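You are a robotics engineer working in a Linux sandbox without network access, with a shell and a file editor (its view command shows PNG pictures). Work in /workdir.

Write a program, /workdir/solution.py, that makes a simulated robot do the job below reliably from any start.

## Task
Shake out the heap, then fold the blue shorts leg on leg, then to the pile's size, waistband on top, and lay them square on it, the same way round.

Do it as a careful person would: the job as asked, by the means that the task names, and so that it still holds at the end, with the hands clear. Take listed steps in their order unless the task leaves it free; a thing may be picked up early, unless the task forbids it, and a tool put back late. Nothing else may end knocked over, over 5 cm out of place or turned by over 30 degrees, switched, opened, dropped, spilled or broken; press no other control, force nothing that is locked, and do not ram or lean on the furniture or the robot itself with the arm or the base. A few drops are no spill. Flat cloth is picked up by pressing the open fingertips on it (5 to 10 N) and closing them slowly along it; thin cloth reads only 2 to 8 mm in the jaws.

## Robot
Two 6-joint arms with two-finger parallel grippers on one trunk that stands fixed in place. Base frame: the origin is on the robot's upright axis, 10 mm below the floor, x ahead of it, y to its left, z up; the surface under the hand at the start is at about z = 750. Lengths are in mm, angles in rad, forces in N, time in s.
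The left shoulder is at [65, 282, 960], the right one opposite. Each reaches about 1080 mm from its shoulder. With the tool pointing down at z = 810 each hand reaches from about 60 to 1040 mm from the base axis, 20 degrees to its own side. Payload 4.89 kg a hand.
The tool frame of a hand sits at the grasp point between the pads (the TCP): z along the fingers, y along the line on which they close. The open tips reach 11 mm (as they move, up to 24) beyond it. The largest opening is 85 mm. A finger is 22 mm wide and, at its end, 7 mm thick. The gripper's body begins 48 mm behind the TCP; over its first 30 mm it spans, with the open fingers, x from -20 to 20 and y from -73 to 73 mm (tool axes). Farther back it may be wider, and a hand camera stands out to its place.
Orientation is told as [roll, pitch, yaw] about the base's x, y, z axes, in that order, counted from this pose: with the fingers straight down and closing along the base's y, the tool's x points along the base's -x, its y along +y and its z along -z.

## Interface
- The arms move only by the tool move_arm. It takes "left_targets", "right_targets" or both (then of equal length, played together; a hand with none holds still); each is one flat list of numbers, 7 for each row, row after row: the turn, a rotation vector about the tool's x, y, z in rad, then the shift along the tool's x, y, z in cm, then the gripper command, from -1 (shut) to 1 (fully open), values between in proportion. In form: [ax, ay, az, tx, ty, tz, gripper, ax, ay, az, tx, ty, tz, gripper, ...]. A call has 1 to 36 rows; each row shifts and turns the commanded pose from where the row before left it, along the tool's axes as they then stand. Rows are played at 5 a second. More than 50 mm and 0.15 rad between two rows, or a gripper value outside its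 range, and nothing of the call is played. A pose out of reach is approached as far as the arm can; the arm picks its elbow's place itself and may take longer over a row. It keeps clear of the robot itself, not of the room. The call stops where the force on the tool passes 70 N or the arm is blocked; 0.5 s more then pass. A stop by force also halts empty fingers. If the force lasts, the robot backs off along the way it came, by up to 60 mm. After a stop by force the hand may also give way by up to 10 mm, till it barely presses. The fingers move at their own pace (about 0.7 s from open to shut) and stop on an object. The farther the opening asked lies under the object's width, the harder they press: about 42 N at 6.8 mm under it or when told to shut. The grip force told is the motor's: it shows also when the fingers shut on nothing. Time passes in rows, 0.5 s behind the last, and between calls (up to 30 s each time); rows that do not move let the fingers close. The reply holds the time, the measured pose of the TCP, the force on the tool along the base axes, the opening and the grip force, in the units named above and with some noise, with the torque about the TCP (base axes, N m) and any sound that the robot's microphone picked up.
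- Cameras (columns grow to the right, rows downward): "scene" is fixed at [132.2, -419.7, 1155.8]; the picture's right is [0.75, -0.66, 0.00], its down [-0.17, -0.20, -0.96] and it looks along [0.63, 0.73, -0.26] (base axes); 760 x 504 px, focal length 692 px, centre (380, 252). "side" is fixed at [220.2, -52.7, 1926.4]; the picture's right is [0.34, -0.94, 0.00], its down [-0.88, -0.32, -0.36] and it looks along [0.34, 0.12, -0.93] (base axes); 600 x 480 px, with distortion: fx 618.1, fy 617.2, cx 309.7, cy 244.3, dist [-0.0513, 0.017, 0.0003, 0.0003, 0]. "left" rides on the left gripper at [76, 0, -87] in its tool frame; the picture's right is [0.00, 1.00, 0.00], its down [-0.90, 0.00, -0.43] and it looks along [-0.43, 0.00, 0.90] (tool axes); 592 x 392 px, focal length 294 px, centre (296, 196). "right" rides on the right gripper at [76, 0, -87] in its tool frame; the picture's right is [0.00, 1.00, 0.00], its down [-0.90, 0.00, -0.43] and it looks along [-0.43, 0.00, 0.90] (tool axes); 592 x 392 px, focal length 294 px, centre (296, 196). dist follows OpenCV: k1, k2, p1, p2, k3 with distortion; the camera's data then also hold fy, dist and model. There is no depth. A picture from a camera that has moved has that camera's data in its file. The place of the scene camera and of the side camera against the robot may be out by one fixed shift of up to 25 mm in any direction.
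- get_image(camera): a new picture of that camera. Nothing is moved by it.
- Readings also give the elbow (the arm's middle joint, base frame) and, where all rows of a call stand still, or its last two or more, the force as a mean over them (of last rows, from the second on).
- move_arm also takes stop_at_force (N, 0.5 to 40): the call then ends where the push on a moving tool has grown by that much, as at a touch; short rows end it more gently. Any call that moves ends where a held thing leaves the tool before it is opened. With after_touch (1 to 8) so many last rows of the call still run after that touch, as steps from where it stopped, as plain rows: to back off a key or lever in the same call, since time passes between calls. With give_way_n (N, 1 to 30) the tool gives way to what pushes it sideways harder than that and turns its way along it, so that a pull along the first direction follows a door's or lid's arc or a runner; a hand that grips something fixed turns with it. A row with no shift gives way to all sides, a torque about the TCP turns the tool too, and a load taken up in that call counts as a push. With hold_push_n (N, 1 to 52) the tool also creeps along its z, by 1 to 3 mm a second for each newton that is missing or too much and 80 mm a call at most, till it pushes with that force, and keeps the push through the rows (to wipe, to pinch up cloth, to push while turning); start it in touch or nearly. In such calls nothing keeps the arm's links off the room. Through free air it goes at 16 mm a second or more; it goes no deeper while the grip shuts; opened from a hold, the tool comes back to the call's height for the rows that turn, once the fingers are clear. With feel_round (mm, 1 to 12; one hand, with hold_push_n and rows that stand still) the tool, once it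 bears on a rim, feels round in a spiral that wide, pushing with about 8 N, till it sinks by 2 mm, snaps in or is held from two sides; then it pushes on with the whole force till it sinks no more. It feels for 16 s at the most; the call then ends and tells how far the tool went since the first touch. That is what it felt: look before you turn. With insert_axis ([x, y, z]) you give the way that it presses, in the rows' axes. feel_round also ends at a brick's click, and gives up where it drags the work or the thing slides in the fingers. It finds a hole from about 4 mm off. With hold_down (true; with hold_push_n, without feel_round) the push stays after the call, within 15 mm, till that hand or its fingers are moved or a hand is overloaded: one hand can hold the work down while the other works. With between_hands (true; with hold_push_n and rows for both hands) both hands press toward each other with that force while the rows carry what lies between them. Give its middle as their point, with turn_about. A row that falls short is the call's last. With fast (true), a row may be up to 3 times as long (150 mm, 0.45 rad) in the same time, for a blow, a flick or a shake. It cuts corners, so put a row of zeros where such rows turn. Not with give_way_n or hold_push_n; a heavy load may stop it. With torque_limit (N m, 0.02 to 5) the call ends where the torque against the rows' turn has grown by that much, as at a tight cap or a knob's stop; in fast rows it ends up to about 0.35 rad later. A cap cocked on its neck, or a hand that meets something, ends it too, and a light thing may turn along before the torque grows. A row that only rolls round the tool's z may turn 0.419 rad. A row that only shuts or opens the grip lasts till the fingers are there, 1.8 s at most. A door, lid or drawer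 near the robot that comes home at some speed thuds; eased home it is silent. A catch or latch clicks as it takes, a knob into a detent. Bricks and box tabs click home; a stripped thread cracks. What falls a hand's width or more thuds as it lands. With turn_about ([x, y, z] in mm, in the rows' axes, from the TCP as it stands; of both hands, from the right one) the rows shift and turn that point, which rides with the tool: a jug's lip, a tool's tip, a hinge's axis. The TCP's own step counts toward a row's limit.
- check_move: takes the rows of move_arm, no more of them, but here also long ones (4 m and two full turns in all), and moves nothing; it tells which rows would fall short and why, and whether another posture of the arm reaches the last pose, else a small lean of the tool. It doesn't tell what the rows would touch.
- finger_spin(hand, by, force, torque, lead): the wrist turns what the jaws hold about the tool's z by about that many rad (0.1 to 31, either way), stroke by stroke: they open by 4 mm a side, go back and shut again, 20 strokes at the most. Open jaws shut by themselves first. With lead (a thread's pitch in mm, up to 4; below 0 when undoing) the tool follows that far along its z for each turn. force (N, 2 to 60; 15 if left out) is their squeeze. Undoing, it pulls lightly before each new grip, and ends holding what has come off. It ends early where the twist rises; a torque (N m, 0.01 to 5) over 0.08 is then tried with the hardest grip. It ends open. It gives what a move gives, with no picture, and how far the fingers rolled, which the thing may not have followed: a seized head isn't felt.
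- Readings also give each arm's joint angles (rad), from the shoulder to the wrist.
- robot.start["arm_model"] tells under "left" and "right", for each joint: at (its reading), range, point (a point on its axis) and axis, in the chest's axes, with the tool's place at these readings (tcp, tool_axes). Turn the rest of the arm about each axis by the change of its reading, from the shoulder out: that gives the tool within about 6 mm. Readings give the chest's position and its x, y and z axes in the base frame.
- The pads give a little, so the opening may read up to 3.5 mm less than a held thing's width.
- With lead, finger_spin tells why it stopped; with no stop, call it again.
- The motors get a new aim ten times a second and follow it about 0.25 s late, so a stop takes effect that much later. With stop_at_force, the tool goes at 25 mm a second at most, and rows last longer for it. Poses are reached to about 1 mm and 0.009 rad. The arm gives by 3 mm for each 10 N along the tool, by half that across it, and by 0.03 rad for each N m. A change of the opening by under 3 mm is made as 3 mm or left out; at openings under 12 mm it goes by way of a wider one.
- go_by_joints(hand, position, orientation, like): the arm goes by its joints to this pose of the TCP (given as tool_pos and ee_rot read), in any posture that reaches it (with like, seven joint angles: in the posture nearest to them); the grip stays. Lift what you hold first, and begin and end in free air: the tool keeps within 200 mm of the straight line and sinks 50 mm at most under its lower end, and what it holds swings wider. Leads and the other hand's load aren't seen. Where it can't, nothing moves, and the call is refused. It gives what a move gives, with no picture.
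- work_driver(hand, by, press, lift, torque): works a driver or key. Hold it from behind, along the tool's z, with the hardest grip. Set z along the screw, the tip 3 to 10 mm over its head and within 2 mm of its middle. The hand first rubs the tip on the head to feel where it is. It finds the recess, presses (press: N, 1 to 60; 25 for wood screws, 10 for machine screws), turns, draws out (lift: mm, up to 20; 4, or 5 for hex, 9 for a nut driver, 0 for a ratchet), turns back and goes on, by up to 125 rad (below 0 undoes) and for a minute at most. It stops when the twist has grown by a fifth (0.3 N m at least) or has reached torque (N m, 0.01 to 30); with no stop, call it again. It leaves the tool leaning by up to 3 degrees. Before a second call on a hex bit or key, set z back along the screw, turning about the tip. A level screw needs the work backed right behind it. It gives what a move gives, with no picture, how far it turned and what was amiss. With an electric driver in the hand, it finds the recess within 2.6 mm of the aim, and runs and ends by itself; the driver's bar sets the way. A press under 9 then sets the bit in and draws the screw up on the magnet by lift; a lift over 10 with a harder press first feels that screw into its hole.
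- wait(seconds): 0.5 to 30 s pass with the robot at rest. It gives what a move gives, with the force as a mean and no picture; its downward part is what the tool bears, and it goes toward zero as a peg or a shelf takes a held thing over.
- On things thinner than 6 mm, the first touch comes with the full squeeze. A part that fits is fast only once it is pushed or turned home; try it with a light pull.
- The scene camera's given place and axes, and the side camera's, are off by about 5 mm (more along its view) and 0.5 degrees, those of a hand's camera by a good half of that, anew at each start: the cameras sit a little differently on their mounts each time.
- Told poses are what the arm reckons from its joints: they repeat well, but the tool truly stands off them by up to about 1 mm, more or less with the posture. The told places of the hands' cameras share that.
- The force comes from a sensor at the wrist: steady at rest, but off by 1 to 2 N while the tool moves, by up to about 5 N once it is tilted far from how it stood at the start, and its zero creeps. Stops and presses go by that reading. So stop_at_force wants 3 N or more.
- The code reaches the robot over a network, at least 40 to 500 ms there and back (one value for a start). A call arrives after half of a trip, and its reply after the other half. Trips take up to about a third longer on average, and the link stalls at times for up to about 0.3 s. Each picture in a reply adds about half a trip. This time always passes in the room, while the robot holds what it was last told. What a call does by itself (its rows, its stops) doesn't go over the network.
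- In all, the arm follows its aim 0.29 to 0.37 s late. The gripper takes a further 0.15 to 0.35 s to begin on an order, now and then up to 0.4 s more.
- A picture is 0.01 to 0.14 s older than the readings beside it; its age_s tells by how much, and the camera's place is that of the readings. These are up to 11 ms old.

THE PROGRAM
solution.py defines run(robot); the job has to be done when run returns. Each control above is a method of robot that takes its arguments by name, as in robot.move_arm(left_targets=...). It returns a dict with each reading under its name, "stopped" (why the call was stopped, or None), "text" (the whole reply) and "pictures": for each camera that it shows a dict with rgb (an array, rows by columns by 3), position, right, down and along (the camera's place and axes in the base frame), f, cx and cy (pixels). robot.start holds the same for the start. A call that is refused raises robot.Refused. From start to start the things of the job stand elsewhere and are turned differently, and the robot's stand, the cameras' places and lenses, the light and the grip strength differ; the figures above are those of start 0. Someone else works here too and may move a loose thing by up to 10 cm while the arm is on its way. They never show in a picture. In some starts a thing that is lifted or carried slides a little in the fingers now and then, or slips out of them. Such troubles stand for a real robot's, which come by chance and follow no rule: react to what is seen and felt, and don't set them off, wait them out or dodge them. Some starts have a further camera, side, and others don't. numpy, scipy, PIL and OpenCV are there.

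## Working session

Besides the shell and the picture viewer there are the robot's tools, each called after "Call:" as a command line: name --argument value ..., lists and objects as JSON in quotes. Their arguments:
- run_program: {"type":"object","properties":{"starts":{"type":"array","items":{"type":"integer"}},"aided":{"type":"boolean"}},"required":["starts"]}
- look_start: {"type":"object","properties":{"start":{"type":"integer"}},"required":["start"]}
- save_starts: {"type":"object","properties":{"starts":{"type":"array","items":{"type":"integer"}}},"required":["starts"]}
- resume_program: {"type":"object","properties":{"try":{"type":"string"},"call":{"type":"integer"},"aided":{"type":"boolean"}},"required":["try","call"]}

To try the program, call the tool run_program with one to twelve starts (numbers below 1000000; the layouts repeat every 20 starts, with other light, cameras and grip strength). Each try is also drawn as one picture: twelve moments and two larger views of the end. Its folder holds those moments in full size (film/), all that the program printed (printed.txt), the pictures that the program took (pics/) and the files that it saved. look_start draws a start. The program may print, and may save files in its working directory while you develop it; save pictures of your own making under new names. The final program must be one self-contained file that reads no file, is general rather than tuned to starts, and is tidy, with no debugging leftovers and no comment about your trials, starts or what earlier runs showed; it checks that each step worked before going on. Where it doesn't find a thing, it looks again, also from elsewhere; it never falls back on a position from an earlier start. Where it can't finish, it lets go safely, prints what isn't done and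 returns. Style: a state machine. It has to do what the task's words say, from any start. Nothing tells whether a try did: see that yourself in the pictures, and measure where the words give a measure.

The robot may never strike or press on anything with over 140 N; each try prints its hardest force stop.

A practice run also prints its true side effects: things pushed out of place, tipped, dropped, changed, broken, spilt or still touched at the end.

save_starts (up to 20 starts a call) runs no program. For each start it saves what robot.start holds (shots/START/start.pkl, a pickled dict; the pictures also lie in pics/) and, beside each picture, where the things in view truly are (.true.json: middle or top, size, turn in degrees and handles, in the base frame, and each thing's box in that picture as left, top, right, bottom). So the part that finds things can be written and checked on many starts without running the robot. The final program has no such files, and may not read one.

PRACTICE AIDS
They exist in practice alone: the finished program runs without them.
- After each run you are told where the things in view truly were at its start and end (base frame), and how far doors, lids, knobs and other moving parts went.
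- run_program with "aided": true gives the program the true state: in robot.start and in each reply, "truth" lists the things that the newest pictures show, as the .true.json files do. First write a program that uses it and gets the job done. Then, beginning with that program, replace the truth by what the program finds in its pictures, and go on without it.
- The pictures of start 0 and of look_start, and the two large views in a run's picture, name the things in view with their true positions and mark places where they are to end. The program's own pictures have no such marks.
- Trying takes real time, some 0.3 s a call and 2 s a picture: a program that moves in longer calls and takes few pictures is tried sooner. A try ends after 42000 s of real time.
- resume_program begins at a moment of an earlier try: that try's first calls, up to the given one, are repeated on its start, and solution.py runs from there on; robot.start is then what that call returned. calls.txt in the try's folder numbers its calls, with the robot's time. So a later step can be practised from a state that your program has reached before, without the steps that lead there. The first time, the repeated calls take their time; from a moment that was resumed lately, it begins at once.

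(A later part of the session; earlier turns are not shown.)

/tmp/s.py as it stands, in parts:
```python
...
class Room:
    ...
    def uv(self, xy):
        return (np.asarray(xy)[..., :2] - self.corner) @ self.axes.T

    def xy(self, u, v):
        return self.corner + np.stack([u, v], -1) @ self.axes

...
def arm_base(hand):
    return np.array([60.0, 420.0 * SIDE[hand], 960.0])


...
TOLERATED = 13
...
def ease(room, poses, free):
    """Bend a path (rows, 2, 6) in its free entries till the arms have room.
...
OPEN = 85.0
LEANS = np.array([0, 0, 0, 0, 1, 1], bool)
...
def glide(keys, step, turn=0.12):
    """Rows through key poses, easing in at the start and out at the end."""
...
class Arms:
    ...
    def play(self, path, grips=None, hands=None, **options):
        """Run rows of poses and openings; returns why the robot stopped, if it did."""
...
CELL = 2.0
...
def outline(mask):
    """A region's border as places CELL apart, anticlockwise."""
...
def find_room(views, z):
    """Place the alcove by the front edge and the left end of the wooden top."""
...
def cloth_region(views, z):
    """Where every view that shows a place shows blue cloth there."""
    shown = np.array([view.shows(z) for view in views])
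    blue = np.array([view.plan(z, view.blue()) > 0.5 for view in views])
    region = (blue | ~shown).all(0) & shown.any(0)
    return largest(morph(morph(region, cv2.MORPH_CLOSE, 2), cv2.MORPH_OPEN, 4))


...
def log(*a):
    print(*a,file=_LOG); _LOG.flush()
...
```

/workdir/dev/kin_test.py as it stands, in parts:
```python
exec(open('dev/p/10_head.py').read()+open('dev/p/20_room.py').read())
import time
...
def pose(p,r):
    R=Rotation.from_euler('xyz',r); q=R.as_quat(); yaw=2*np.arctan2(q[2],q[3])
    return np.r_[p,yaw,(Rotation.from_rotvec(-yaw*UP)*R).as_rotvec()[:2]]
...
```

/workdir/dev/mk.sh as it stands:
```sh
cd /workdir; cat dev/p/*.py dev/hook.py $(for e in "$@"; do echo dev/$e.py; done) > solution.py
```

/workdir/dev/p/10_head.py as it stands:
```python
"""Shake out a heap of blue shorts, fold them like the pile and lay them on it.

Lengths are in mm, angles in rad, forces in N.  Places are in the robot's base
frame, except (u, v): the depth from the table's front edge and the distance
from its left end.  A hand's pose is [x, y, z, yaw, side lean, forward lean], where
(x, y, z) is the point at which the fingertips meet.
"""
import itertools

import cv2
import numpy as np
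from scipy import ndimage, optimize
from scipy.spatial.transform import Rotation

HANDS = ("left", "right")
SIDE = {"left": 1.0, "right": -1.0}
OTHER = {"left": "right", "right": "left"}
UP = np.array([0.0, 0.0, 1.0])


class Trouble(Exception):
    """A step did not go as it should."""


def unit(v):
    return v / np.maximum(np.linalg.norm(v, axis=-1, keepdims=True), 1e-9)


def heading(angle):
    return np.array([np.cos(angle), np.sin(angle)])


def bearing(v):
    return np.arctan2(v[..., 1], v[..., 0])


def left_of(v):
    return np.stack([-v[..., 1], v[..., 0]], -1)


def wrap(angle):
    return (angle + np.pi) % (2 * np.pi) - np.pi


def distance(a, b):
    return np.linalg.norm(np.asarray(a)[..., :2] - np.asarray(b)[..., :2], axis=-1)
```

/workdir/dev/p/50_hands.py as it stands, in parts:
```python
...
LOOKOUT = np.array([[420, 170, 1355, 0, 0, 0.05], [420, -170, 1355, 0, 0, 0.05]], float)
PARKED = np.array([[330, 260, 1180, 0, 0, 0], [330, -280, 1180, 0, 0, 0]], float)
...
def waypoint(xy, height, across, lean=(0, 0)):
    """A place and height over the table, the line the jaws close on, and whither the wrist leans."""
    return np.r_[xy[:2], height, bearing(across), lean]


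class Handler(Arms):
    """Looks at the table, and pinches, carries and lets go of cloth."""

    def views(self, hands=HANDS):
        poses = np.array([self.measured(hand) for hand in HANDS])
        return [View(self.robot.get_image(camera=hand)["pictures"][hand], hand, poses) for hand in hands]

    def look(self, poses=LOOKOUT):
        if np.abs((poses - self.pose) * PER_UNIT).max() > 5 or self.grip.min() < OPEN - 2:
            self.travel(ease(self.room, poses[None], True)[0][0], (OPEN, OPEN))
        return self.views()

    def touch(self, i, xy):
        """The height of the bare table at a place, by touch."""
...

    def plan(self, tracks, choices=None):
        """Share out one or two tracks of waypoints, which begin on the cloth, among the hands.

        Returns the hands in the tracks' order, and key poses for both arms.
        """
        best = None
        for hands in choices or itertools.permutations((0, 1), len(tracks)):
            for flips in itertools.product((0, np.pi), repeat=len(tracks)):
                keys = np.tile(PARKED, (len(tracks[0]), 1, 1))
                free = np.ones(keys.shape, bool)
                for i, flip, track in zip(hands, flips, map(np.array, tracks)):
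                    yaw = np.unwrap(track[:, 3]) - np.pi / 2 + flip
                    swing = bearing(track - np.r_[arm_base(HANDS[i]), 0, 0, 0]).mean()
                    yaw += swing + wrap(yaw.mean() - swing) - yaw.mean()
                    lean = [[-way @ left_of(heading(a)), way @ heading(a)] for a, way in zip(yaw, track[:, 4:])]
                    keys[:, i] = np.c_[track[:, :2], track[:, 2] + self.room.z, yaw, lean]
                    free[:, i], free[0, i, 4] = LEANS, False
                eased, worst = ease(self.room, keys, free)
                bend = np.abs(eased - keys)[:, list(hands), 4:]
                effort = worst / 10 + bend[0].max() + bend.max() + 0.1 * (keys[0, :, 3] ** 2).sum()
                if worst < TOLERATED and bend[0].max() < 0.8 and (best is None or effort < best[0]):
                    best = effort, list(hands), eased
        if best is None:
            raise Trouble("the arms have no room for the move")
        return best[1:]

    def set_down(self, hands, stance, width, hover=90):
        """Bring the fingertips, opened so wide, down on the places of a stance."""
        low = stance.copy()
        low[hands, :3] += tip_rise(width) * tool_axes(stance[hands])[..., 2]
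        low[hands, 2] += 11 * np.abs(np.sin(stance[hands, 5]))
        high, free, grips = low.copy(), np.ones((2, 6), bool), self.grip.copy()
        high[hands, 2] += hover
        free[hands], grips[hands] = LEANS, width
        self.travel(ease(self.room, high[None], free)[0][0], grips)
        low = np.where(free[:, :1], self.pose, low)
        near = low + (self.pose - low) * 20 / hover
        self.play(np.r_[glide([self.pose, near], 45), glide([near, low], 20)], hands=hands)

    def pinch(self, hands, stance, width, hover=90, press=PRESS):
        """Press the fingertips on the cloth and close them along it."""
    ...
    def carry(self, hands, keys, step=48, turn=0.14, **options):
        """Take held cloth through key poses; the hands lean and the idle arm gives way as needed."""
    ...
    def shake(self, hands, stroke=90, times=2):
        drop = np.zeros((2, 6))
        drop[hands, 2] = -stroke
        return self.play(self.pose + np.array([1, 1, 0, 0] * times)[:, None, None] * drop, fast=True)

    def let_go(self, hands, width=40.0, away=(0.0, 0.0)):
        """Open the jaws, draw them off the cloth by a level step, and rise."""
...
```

View /workdir/v/a.jpg

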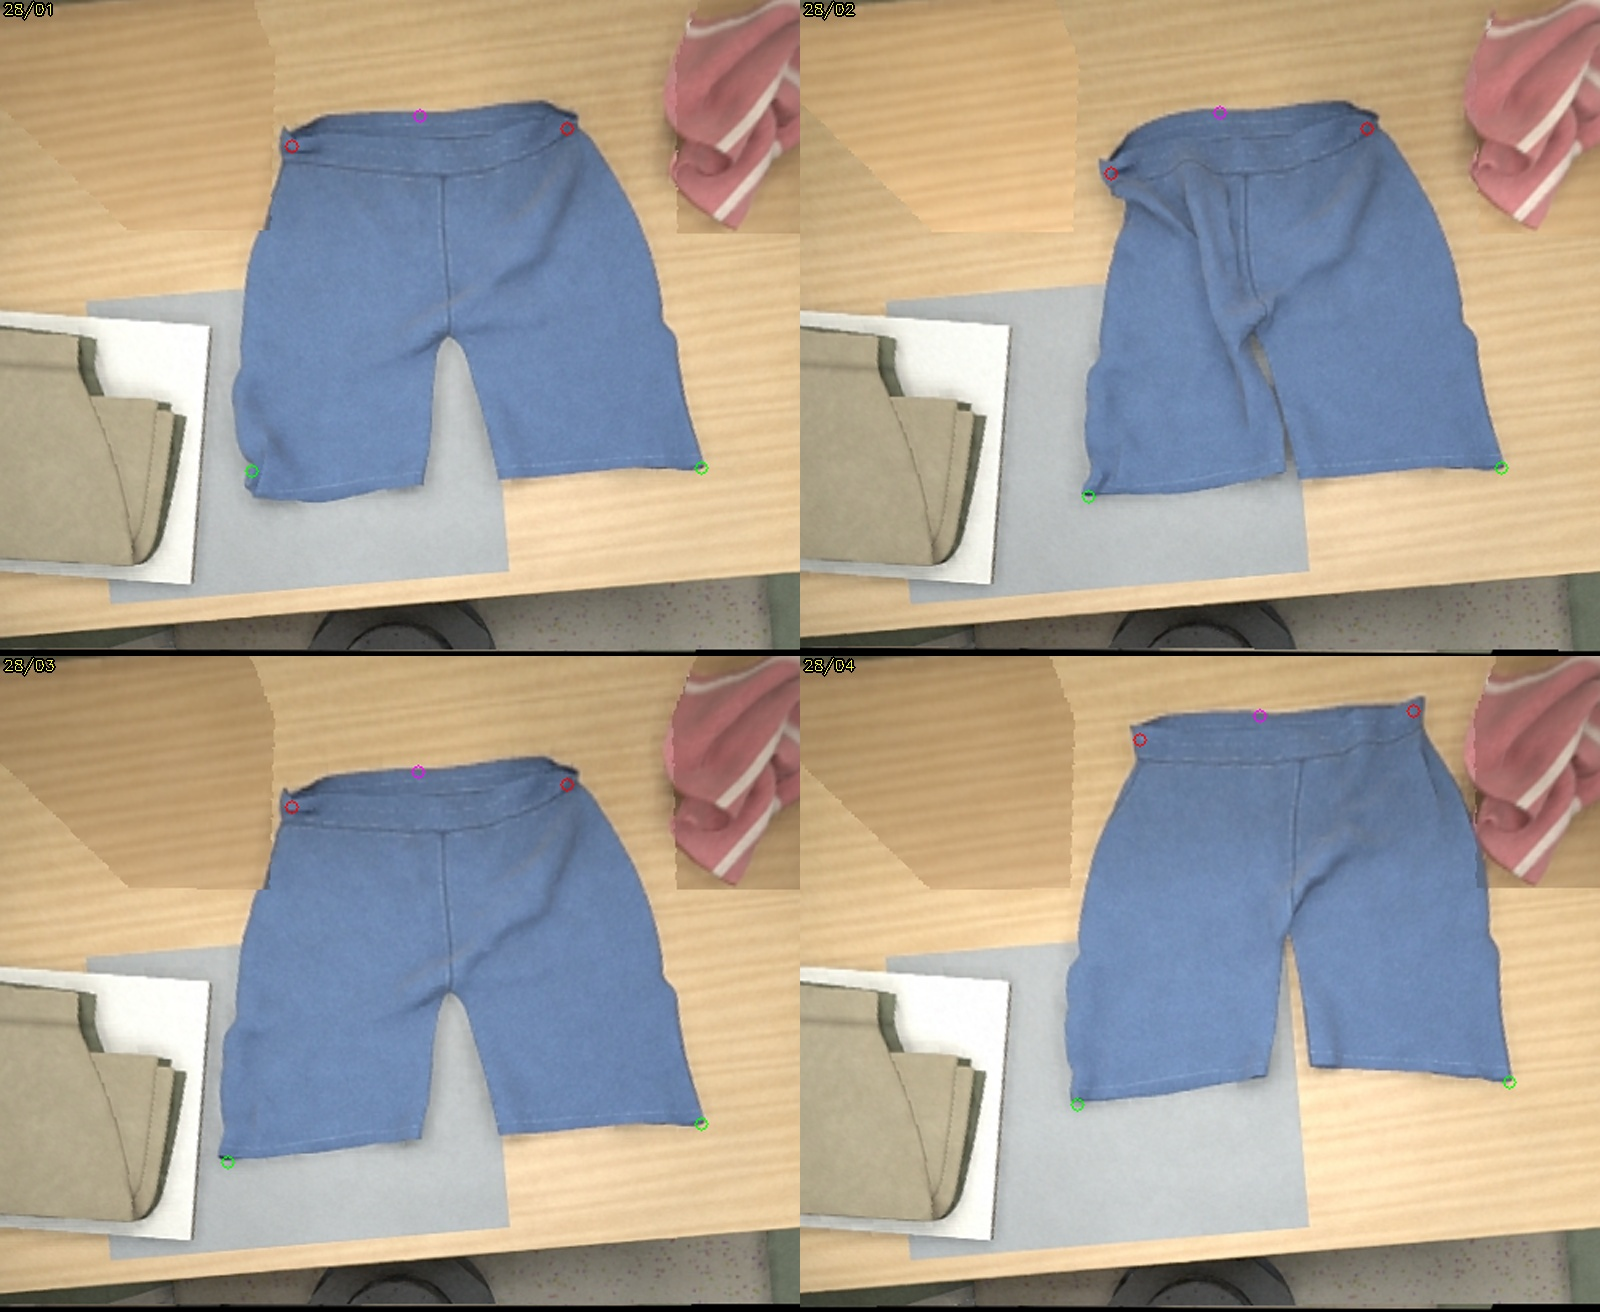

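```bash
cd /workdir/dev
python3 - <<'EOF'
s=open('p/50_hands.py').read()
a=s.index("    def plan("); b=s.index("    def set_down(")
s=s[:a]+'''    def plan(self, ways):
        """Choose among ways, each a track of waypoints by hand that begins on the cloth.

        Returns the hands and the key poses of the way that is easiest for the arms.
        """
        best = None
        for way in ways:
            hands = list(way)
            for flips in itertools.product((0, np.pi), repeat=len(way)):
                keys = np.tile(PARKED, (len(way[hands[0]]), 1, 1))
                free = np.ones(keys.shape, bool)
                for i, flip in zip(hands, flips):
                    keys[:, i] = self.poses_along(i, np.array(way[i]), flip)
                    free[:, i], free[0, i, 4] = LEANS, False
                eased, worst = ease(self.room, keys, free)
                bend = np.abs(eased - keys)[:, hands, 4:]
                effort = worst / 10 + bend[0].max() + bend.max() + 0.1 * (keys[0, :, 3] ** 2).sum()
                if worst < TOLERATED and bend[0].max() < 0.8 and (best is None or effort < best[0]):
                    best = effort, hands, eased
        if best is None:
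            raise Trouble("the arms have no room for the move")
        return best[1:]

    def poses_along(self, i, track, flip):
        yaw = np.unwrap(track[:, 3]) - np.pi / 2 + flip
        swing = bearing(track[:, :3] - arm_base(HANDS[i])).mean()
        yaw += swing + wrap(yaw.mean() - swing) - yaw.mean()
        lean = [left_of(turned(way, -angle)) for angle, way in zip(yaw, track[:, 4:])]
        return np.c_[track[:, :2], track[:, 2] + self.room.z, yaw, lean]

'''+s[b:]
s=s.replace('''class Handler(Arms):''','''def by_any_hands(*tracks):
    return [dict(zip(hands, tracks)) for hands in itertools.permutations((0, 1), len(tracks))]


class Handler(Arms):''')
open('p/50_hands.py','w').write(s)
s=open('p/10_head.py').read()
s=s.replace("def wrap(",'''def turned(v, angle):
    return np.cos(angle) * v + np.sin(angle) * left_of(v)


def wrap(''')
open('p/10_head.py','w').write(s)
EOF
cat > e5.py <<'EOF'
def survey(H):
    back=H.pose.copy(); back[:,0]=450; back[:,1]=[170,-170]; back[:,2]+=20
    H.play(glide([H.pose,back,LOOKOUT],70),(OPEN,OPEN))
    V=H.views(); H.room=find_room(V,745)
    z=H.touch(1,H.room.xy(130,880)); H.room=find_room(V,z); log('ROOM',H.room.corner,H.room.yaw,z)
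def outward(ring,p,arm=45):
    i=np.argmin(distance(ring,p)); k=int(arm/CELL)
    return -left_of(unit(unit(ring[(i+k)%len(ring)]-ring[i])-unit(ring[i-k]-ring[i])))
def single(H,ring,p):
    R=H.room; o=outward(ring,p); q=p-18*o; u,v=R.uv(q); ways=[]
    A,B=R.xy(40,870),R.xy(610,520); d=left_of(unit(B-A))
    for c in (left_of(o),o):
        e=d*np.sign(d@c)
        ways.append({1:[waypoint(q,10,c),waypoint(q,130,c),waypoint(R.xy(min(u,300),(v+870)/2),330,c+e),waypoint(A,720,e),waypoint(A+(B-A)*.45,280,e),waypoint(B,22,e)]})
    hands,keys=H.plan(ways); log('SINGLE',keys[0,1])
    if not H.pinch(hands,keys[0],60,140): H.let_go(hands); return False
    H.carry(hands,keys[1:4],70,.22); H.shake(hands); H.carry(hands,keys[4:]); H.let_go(hands); return True
def double(H,grips,width,waist,var=0):
    R=H.room; ways=[]; ahead,right=R.axes
    for pair in itertools.product(*grips):
        for a,b in (pair,pair[::-1]):
            turn=wrap(bearing(right)-bearing(b[0]-a[0])); mid=(a[0]+b[0])/2; top=R.xy(120,720)
            if abs(turn)<1.9:
                ways.append({i:[waypoint(mid+(top-mid)*k+turned(p-mid,turn*k),h,turned(c,turn*k)) for k,h in ((0,10),(0,110),(.5,260),(1,530))] for i,(p,c) in enumerate((a,b))})
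    hands,keys=H.plan(ways); log('DOUBLE',waist,keys[0].tolist())
    if not H.pinch(hands,keys[0],width): H.let_go(hands); return 0
    H.carry(hands,keys[1:],65,.2)
    def key(u,v,h,d,lean=0):
        return np.array([[*R.xy(u,v+k*d/2),R.z+h,y,*left_of(turned(lean*ahead,-y))] for k,y in zip((-1,1),keys[-1,:,3])])
    st=H.carry(hands,[key(120,720,530,420 if waist else 700)],8,stop_at_force=4); L=distance(*H.pose)
    d=L-8 if waist else max(2*np.sqrt(max((L/2)**2-175**2,0)),min(L-8,300)); log('SPAN',L,d)
    if not waist:
        H.carry(hands,[key(120,720,530,L-25)]); H.shake(hands)
    H.carry(hands,[key(120,740,530,d)])
    if not waist or var==0: H.shake(hands,times=1)
    if waist: H.carry(hands,[key(20,760,470,d),key(270,760,200,d),key(480,760,60,d,.2),key(560,760,12,d,.5)],48 if var==0 else 110,.14 if var==0 else .3)
    else: H.carry(hands,[key(20,770,470,d),key(270,750,200,d),key(560,710,18,d)])
    H.let_go(hands,35,35*ahead if waist else (0,0)); return L
@guarded
def run(robot):
    H=Handler(robot); var=int(robot.start['left_tool_pos'][0])%2; log('VAR',var)
    survey(H); R=H.room; last='heap'; n=0; waists=0
    for step in range(8):
        m=cloth_region(H.look(),R.z+3); ring=outline(m); uv=R.uv(ring)
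        D=distance(ring[::3,None],ring[None,::3]); a,b=ring[::3][list(np.unravel_index(D.argmax(),D.shape))]
        def ends(p): o=outward(ring,p); return [(p-18*o,left_of(o)),(p-18*o,o)]
        log('STATE',last,'area',m.sum()*4,'long',D.max(),'depth',np.ptp(uv[:,0]))
        try:
            if last=='heap': single(H,ring,ring[np.argmax(distance(ring,ring.mean(0)))]); last='single'; n=1
            elif last=='single' and (n<2 or D.max()<560 and n<4):
                single(H,ring,ring[np.argmin(uv@[.85,-.52])]); n+=1
            elif last=='single': last='hems' if double(H,[ends(a),ends(b)],60,False) else last
            elif last=='hems':
                p,q=[ring[np.argmin(uv@[1,k*.62])] for k in (1,-1)]; al=unit(q-p); inw=left_of(al); log('near corners',distance(p,q))
                if distance(p,q)<220:
                    apex=ring[np.argmin(uv[:,0])]
                    double(H,[ends(apex),ends(ring[np.argmax(distance(ring,apex))])],60,False)
                elif double(H,[[(p+16*al+12*inw,inw)],[(q-16*al+12*inw,inw)]],50,True,(var+waists)%2): last='waist'; waists+=1
            elif waists==2 or step>6: return
            else:
                p,q=[ring[np.argmin(uv@[1,k*1.])] for k in (1,-1)]
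                last='hems' if double(H,[ends(p),ends(q)],60,False) else last
        except Trouble as e:
            log('TROUBLE',traceback.format_exc()[-400:]); H.let_go([0,1]); last='heap'
    H.look()
EOF
cd ..; sh dev/mk.sh e5; for s in 20 21 27; do python3 dev/fake.py $s runs/004_start$s/look0[1234].pkl runs/004_start28/look0[56].pkl; grep -A8 TROUBLE /tmp/fk/log.txt; rm /tmp/fk/log.txt; done;  time python3 dev/fake.py 28 runs/004_start28/look0*.pkl; grep -v "^#\|LOOK" /tmp/fk/log.txt | cut -c1-200
```

```text
20 t 114
TROUBLE e(ring,apex))])],60,False)
    ~~~~~~^^^^^^^^^^^^^^^^^^^^^^^^^^^^^^^^^^^^^^^^^^^^^^^^^^^^^^^^^^^^^^^^^^^^
  File "/workdir/solution.py", line 683, in double
    hands,keys=H.plan(ways); log('DOUBLE',waist,keys[0].tolist())
               ~~~~~~^^^^^^
  File "/workdir/solution.py", line 558, in plan
    raise Trouble("the arms have no room for the move")
Trouble: the arms have no room for the move

--
TROUBLE ,ring.mean(0)))]); last='single'; n=1
                     ~~~~~~^^^^^^^^^^^^^^^^^^^^^^^^^^^^^^^^^^^^^^^^^^^^^^^^^^^^^
  File "/workdir/solution.py", line 673, in single
    hands,keys=H.plan(ways); log('SINGLE',keys[0,1])
               ~~~~~~^^^^^^
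  File "/workdir/solution.py", line 558, in plan
    raise Trouble("the arms have no room for the move")
Trouble: the arms have no room for the move

--
TROUBLE ,ring.mean(0)))]); last='single'; n=1
                     ~~~~~~^^^^^^^^^^^^^^^^^^^^^^^^^^^^^^^^^^^^^^^^^^^^^^^^^^^^^
  File "/workdir/solution.py", line 673, in single
    hands,keys=H.plan(ways); log('SINGLE',keys[0,1])
               ~~~~~~^^^^^^
  File "/workdir/solution.py", line 558, in plan
    raise Trouble("the arms have no room for the move")
Trouble: the arms have no room for the move

--
TROUBLE ,ring.mean(0)))]); last='single'; n=1
                     ~~~~~~^^^^^^^^^^^^^^^^^^^^^^^^^^^^^^^^^^^^^^^^^^^^^^^^^^^^^
  File "/workdir/solution.py", line 673, in single
    hands,keys=H.plan(ways); log('SINGLE',keys[0,1])
               ~~~~~~^^^^^^
  File "/workdir/solution.py", line 558, in plan
    raise Trouble("the arms have no room for the move")
Trouble: the arms have no room for the move

--
TROUBLE ,ring.mean(0)))]); last='single'; n=1
                     ~~~~~~^^^^^^^^^^^^^^^^^^^^^^^^^^^^^^^^^^^^^^^^^^^^^^^^^^^^^
  File "/workdir/solution.py", line 673, in single
    hands,keys=H.plan(ways); log('SINGLE',keys[0,1])
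               ~~~~~~^^^^^^
  File "/workdir/solution.py", line 558, in plan
    raise Trouble("the arms have no room for the move")
Trouble: the arms have no room for the move

21 t 169
TROUBLE ends(b)],60,False) else last
                                        ~~~~~~^^^^^^^^^^^^^^^^^^^^^^^^^^^^^^
  File "/workdir/solution.py", line 683, in double
    hands,keys=H.plan(ways); log('DOUBLE',waist,keys[0].tolist())
               ~~~~~~^^^^^^
  File "/workdir/solution.py", line 558, in plan
    raise Trouble("the arms have no room for the move")
Trouble: the arms have no room for the move

27 t 165
TROUBLE ends(b)],60,False) else last
                                        ~~~~~~^^^^^^^^^^^^^^^^^^^^^^^^^^^^^^
  File "/workdir/solution.py", line 683, in double
    hands,keys=H.plan(ways); log('DOUBLE',waist,keys[0].tolist())
               ~~~~~~^^^^^^
  File "/workdir/solution.py", line 558, in plan
    raise Trouble("the arms have no room for the move")
Trouble: the arms have no room for the move

28 t 200
VAR 1
      T [[598, 28, 735], [614, -88, 735], [723, -91, 738], [736, 58, 736], [674, -52, 735]] 0.18 855.0
ROOM [207.24 568.38] 0.08000000000000035 743.0555555555555
STATE heap area 37248 long 236.32099726557811 depth 233.1827443668243
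SINGLE [670.85 104.36 753.06  -0.54   0.    -0.16]
STATE single area 61468 long 405.64377704226894 depth 384.86227454931634
SINGLE [584.43 -63.76 753.06   0.59   0.    -0.16]
STATE single area 104356 long 634.9938127897947 depth 565.6521404839368
DOUBLE False [[939.9526010182802, 88.55947438494374, 753.0555555555555, 0.26726737656811894, 0.0, -0.2689875290099932], [481.5598510696428, -299.57555502727826, 753.0555555555555, 0.645353502956596, 0
SPAN 700.0000000000001 606.2177826491072
STATE hems area 131812 long 682.8166672190727 depth 365.947011530554
near corners 205.2465670249671
DOUBLE False [[379.7279679690839, -46.58684251201987, 753.0555555555555, -0.1948558860118803, 0.0, 0.0], [753.6870855689663, -446.499154957842, 753.0555555555555, -1.0961879790351063, 0.0, -0.39613028
SPAN 700.0000000000001 606.2177826491072
STATE hems area 211108 long 648.0864343248109 depth 471.6086667764317
near corners 553.454862170615
DOUBLE True [[412.83484764596267, 83.29979096143123, 753.0555555555555, -1.5043470978124727, 0.0, 0.0], [447.459627101454, -437.0042527755302, 753.0555555555555, -1.5043470978124727, 0.0, -0.123621183
SPAN 420.0 412.0
STATE waist area 211108 long 648.0864343248109 depth 471.6086667764317
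DOUBLE False [[412.87320876707463, 86.72875993641577, 753.0555555555555, 0.7298719319196262, 0.0, 0.0], [448.4135498008808, -440.4708595180855, 753.0555555555555, -0.6176524273599672, 0.0, -0.15934972
SPAN 700.0000000000001 606.2177826491072
STATE hems area 211108 long 648.0864343248109 depth 471.6086667764317
near corners 553.454862170615
DOUBLE True [[412.83484764596267, 83.29979096143123, 753.0555555555555, -1.5043470978124727, 0.0, 0.0], [447.459627101454, -437.0042527755302, 753.0555555555555, -1.5043470978124727, 0.0, -0.123621183
SPAN 420.0 412.0
STATE waist area 211108 long 648.0864343248109 depth 471.6086667764317
real	0m5.617s
user	0m9.615s
sys	0m0.256s
```

```bash
cd /workdir; python3 - <<'EOF'
s=open('dev/e5.py').read()
s=s.replace("k*.62","k*.5").replace("distance(p,q)<220","distance(p,q)<160")
s=s.replace("def ends(p): o=outward(ring,p); return [(p-18*o,left_of(o)),(p-18*o,o)]","def ends(p): o=outward(ring,p); q=p-18*o; q=q-R.axes[0]*max(R.uv(q)[0]-660,0); return [(q,left_of(o)),(q,o)]")
s=s.replace("q=p-18*o; u,v=R.uv(q); ways=[]","q=p-18*o; q=q-R.axes[0]*max(R.uv(q)[0]-660,0); u,v=R.uv(q); ways=[]")
open('dev/e5.py','w').write(s)
EOF
sh dev/mk.sh e5; for s in 21 27; do python3 dev/fake.py $s runs/004_start$s/look0[1234].pkl runs/004_start28/look0[56].pkl; grep -c TROUBLE /tmp/fk/log.txt; done
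```

```text
21 t 174
0
27 t 173
0
```

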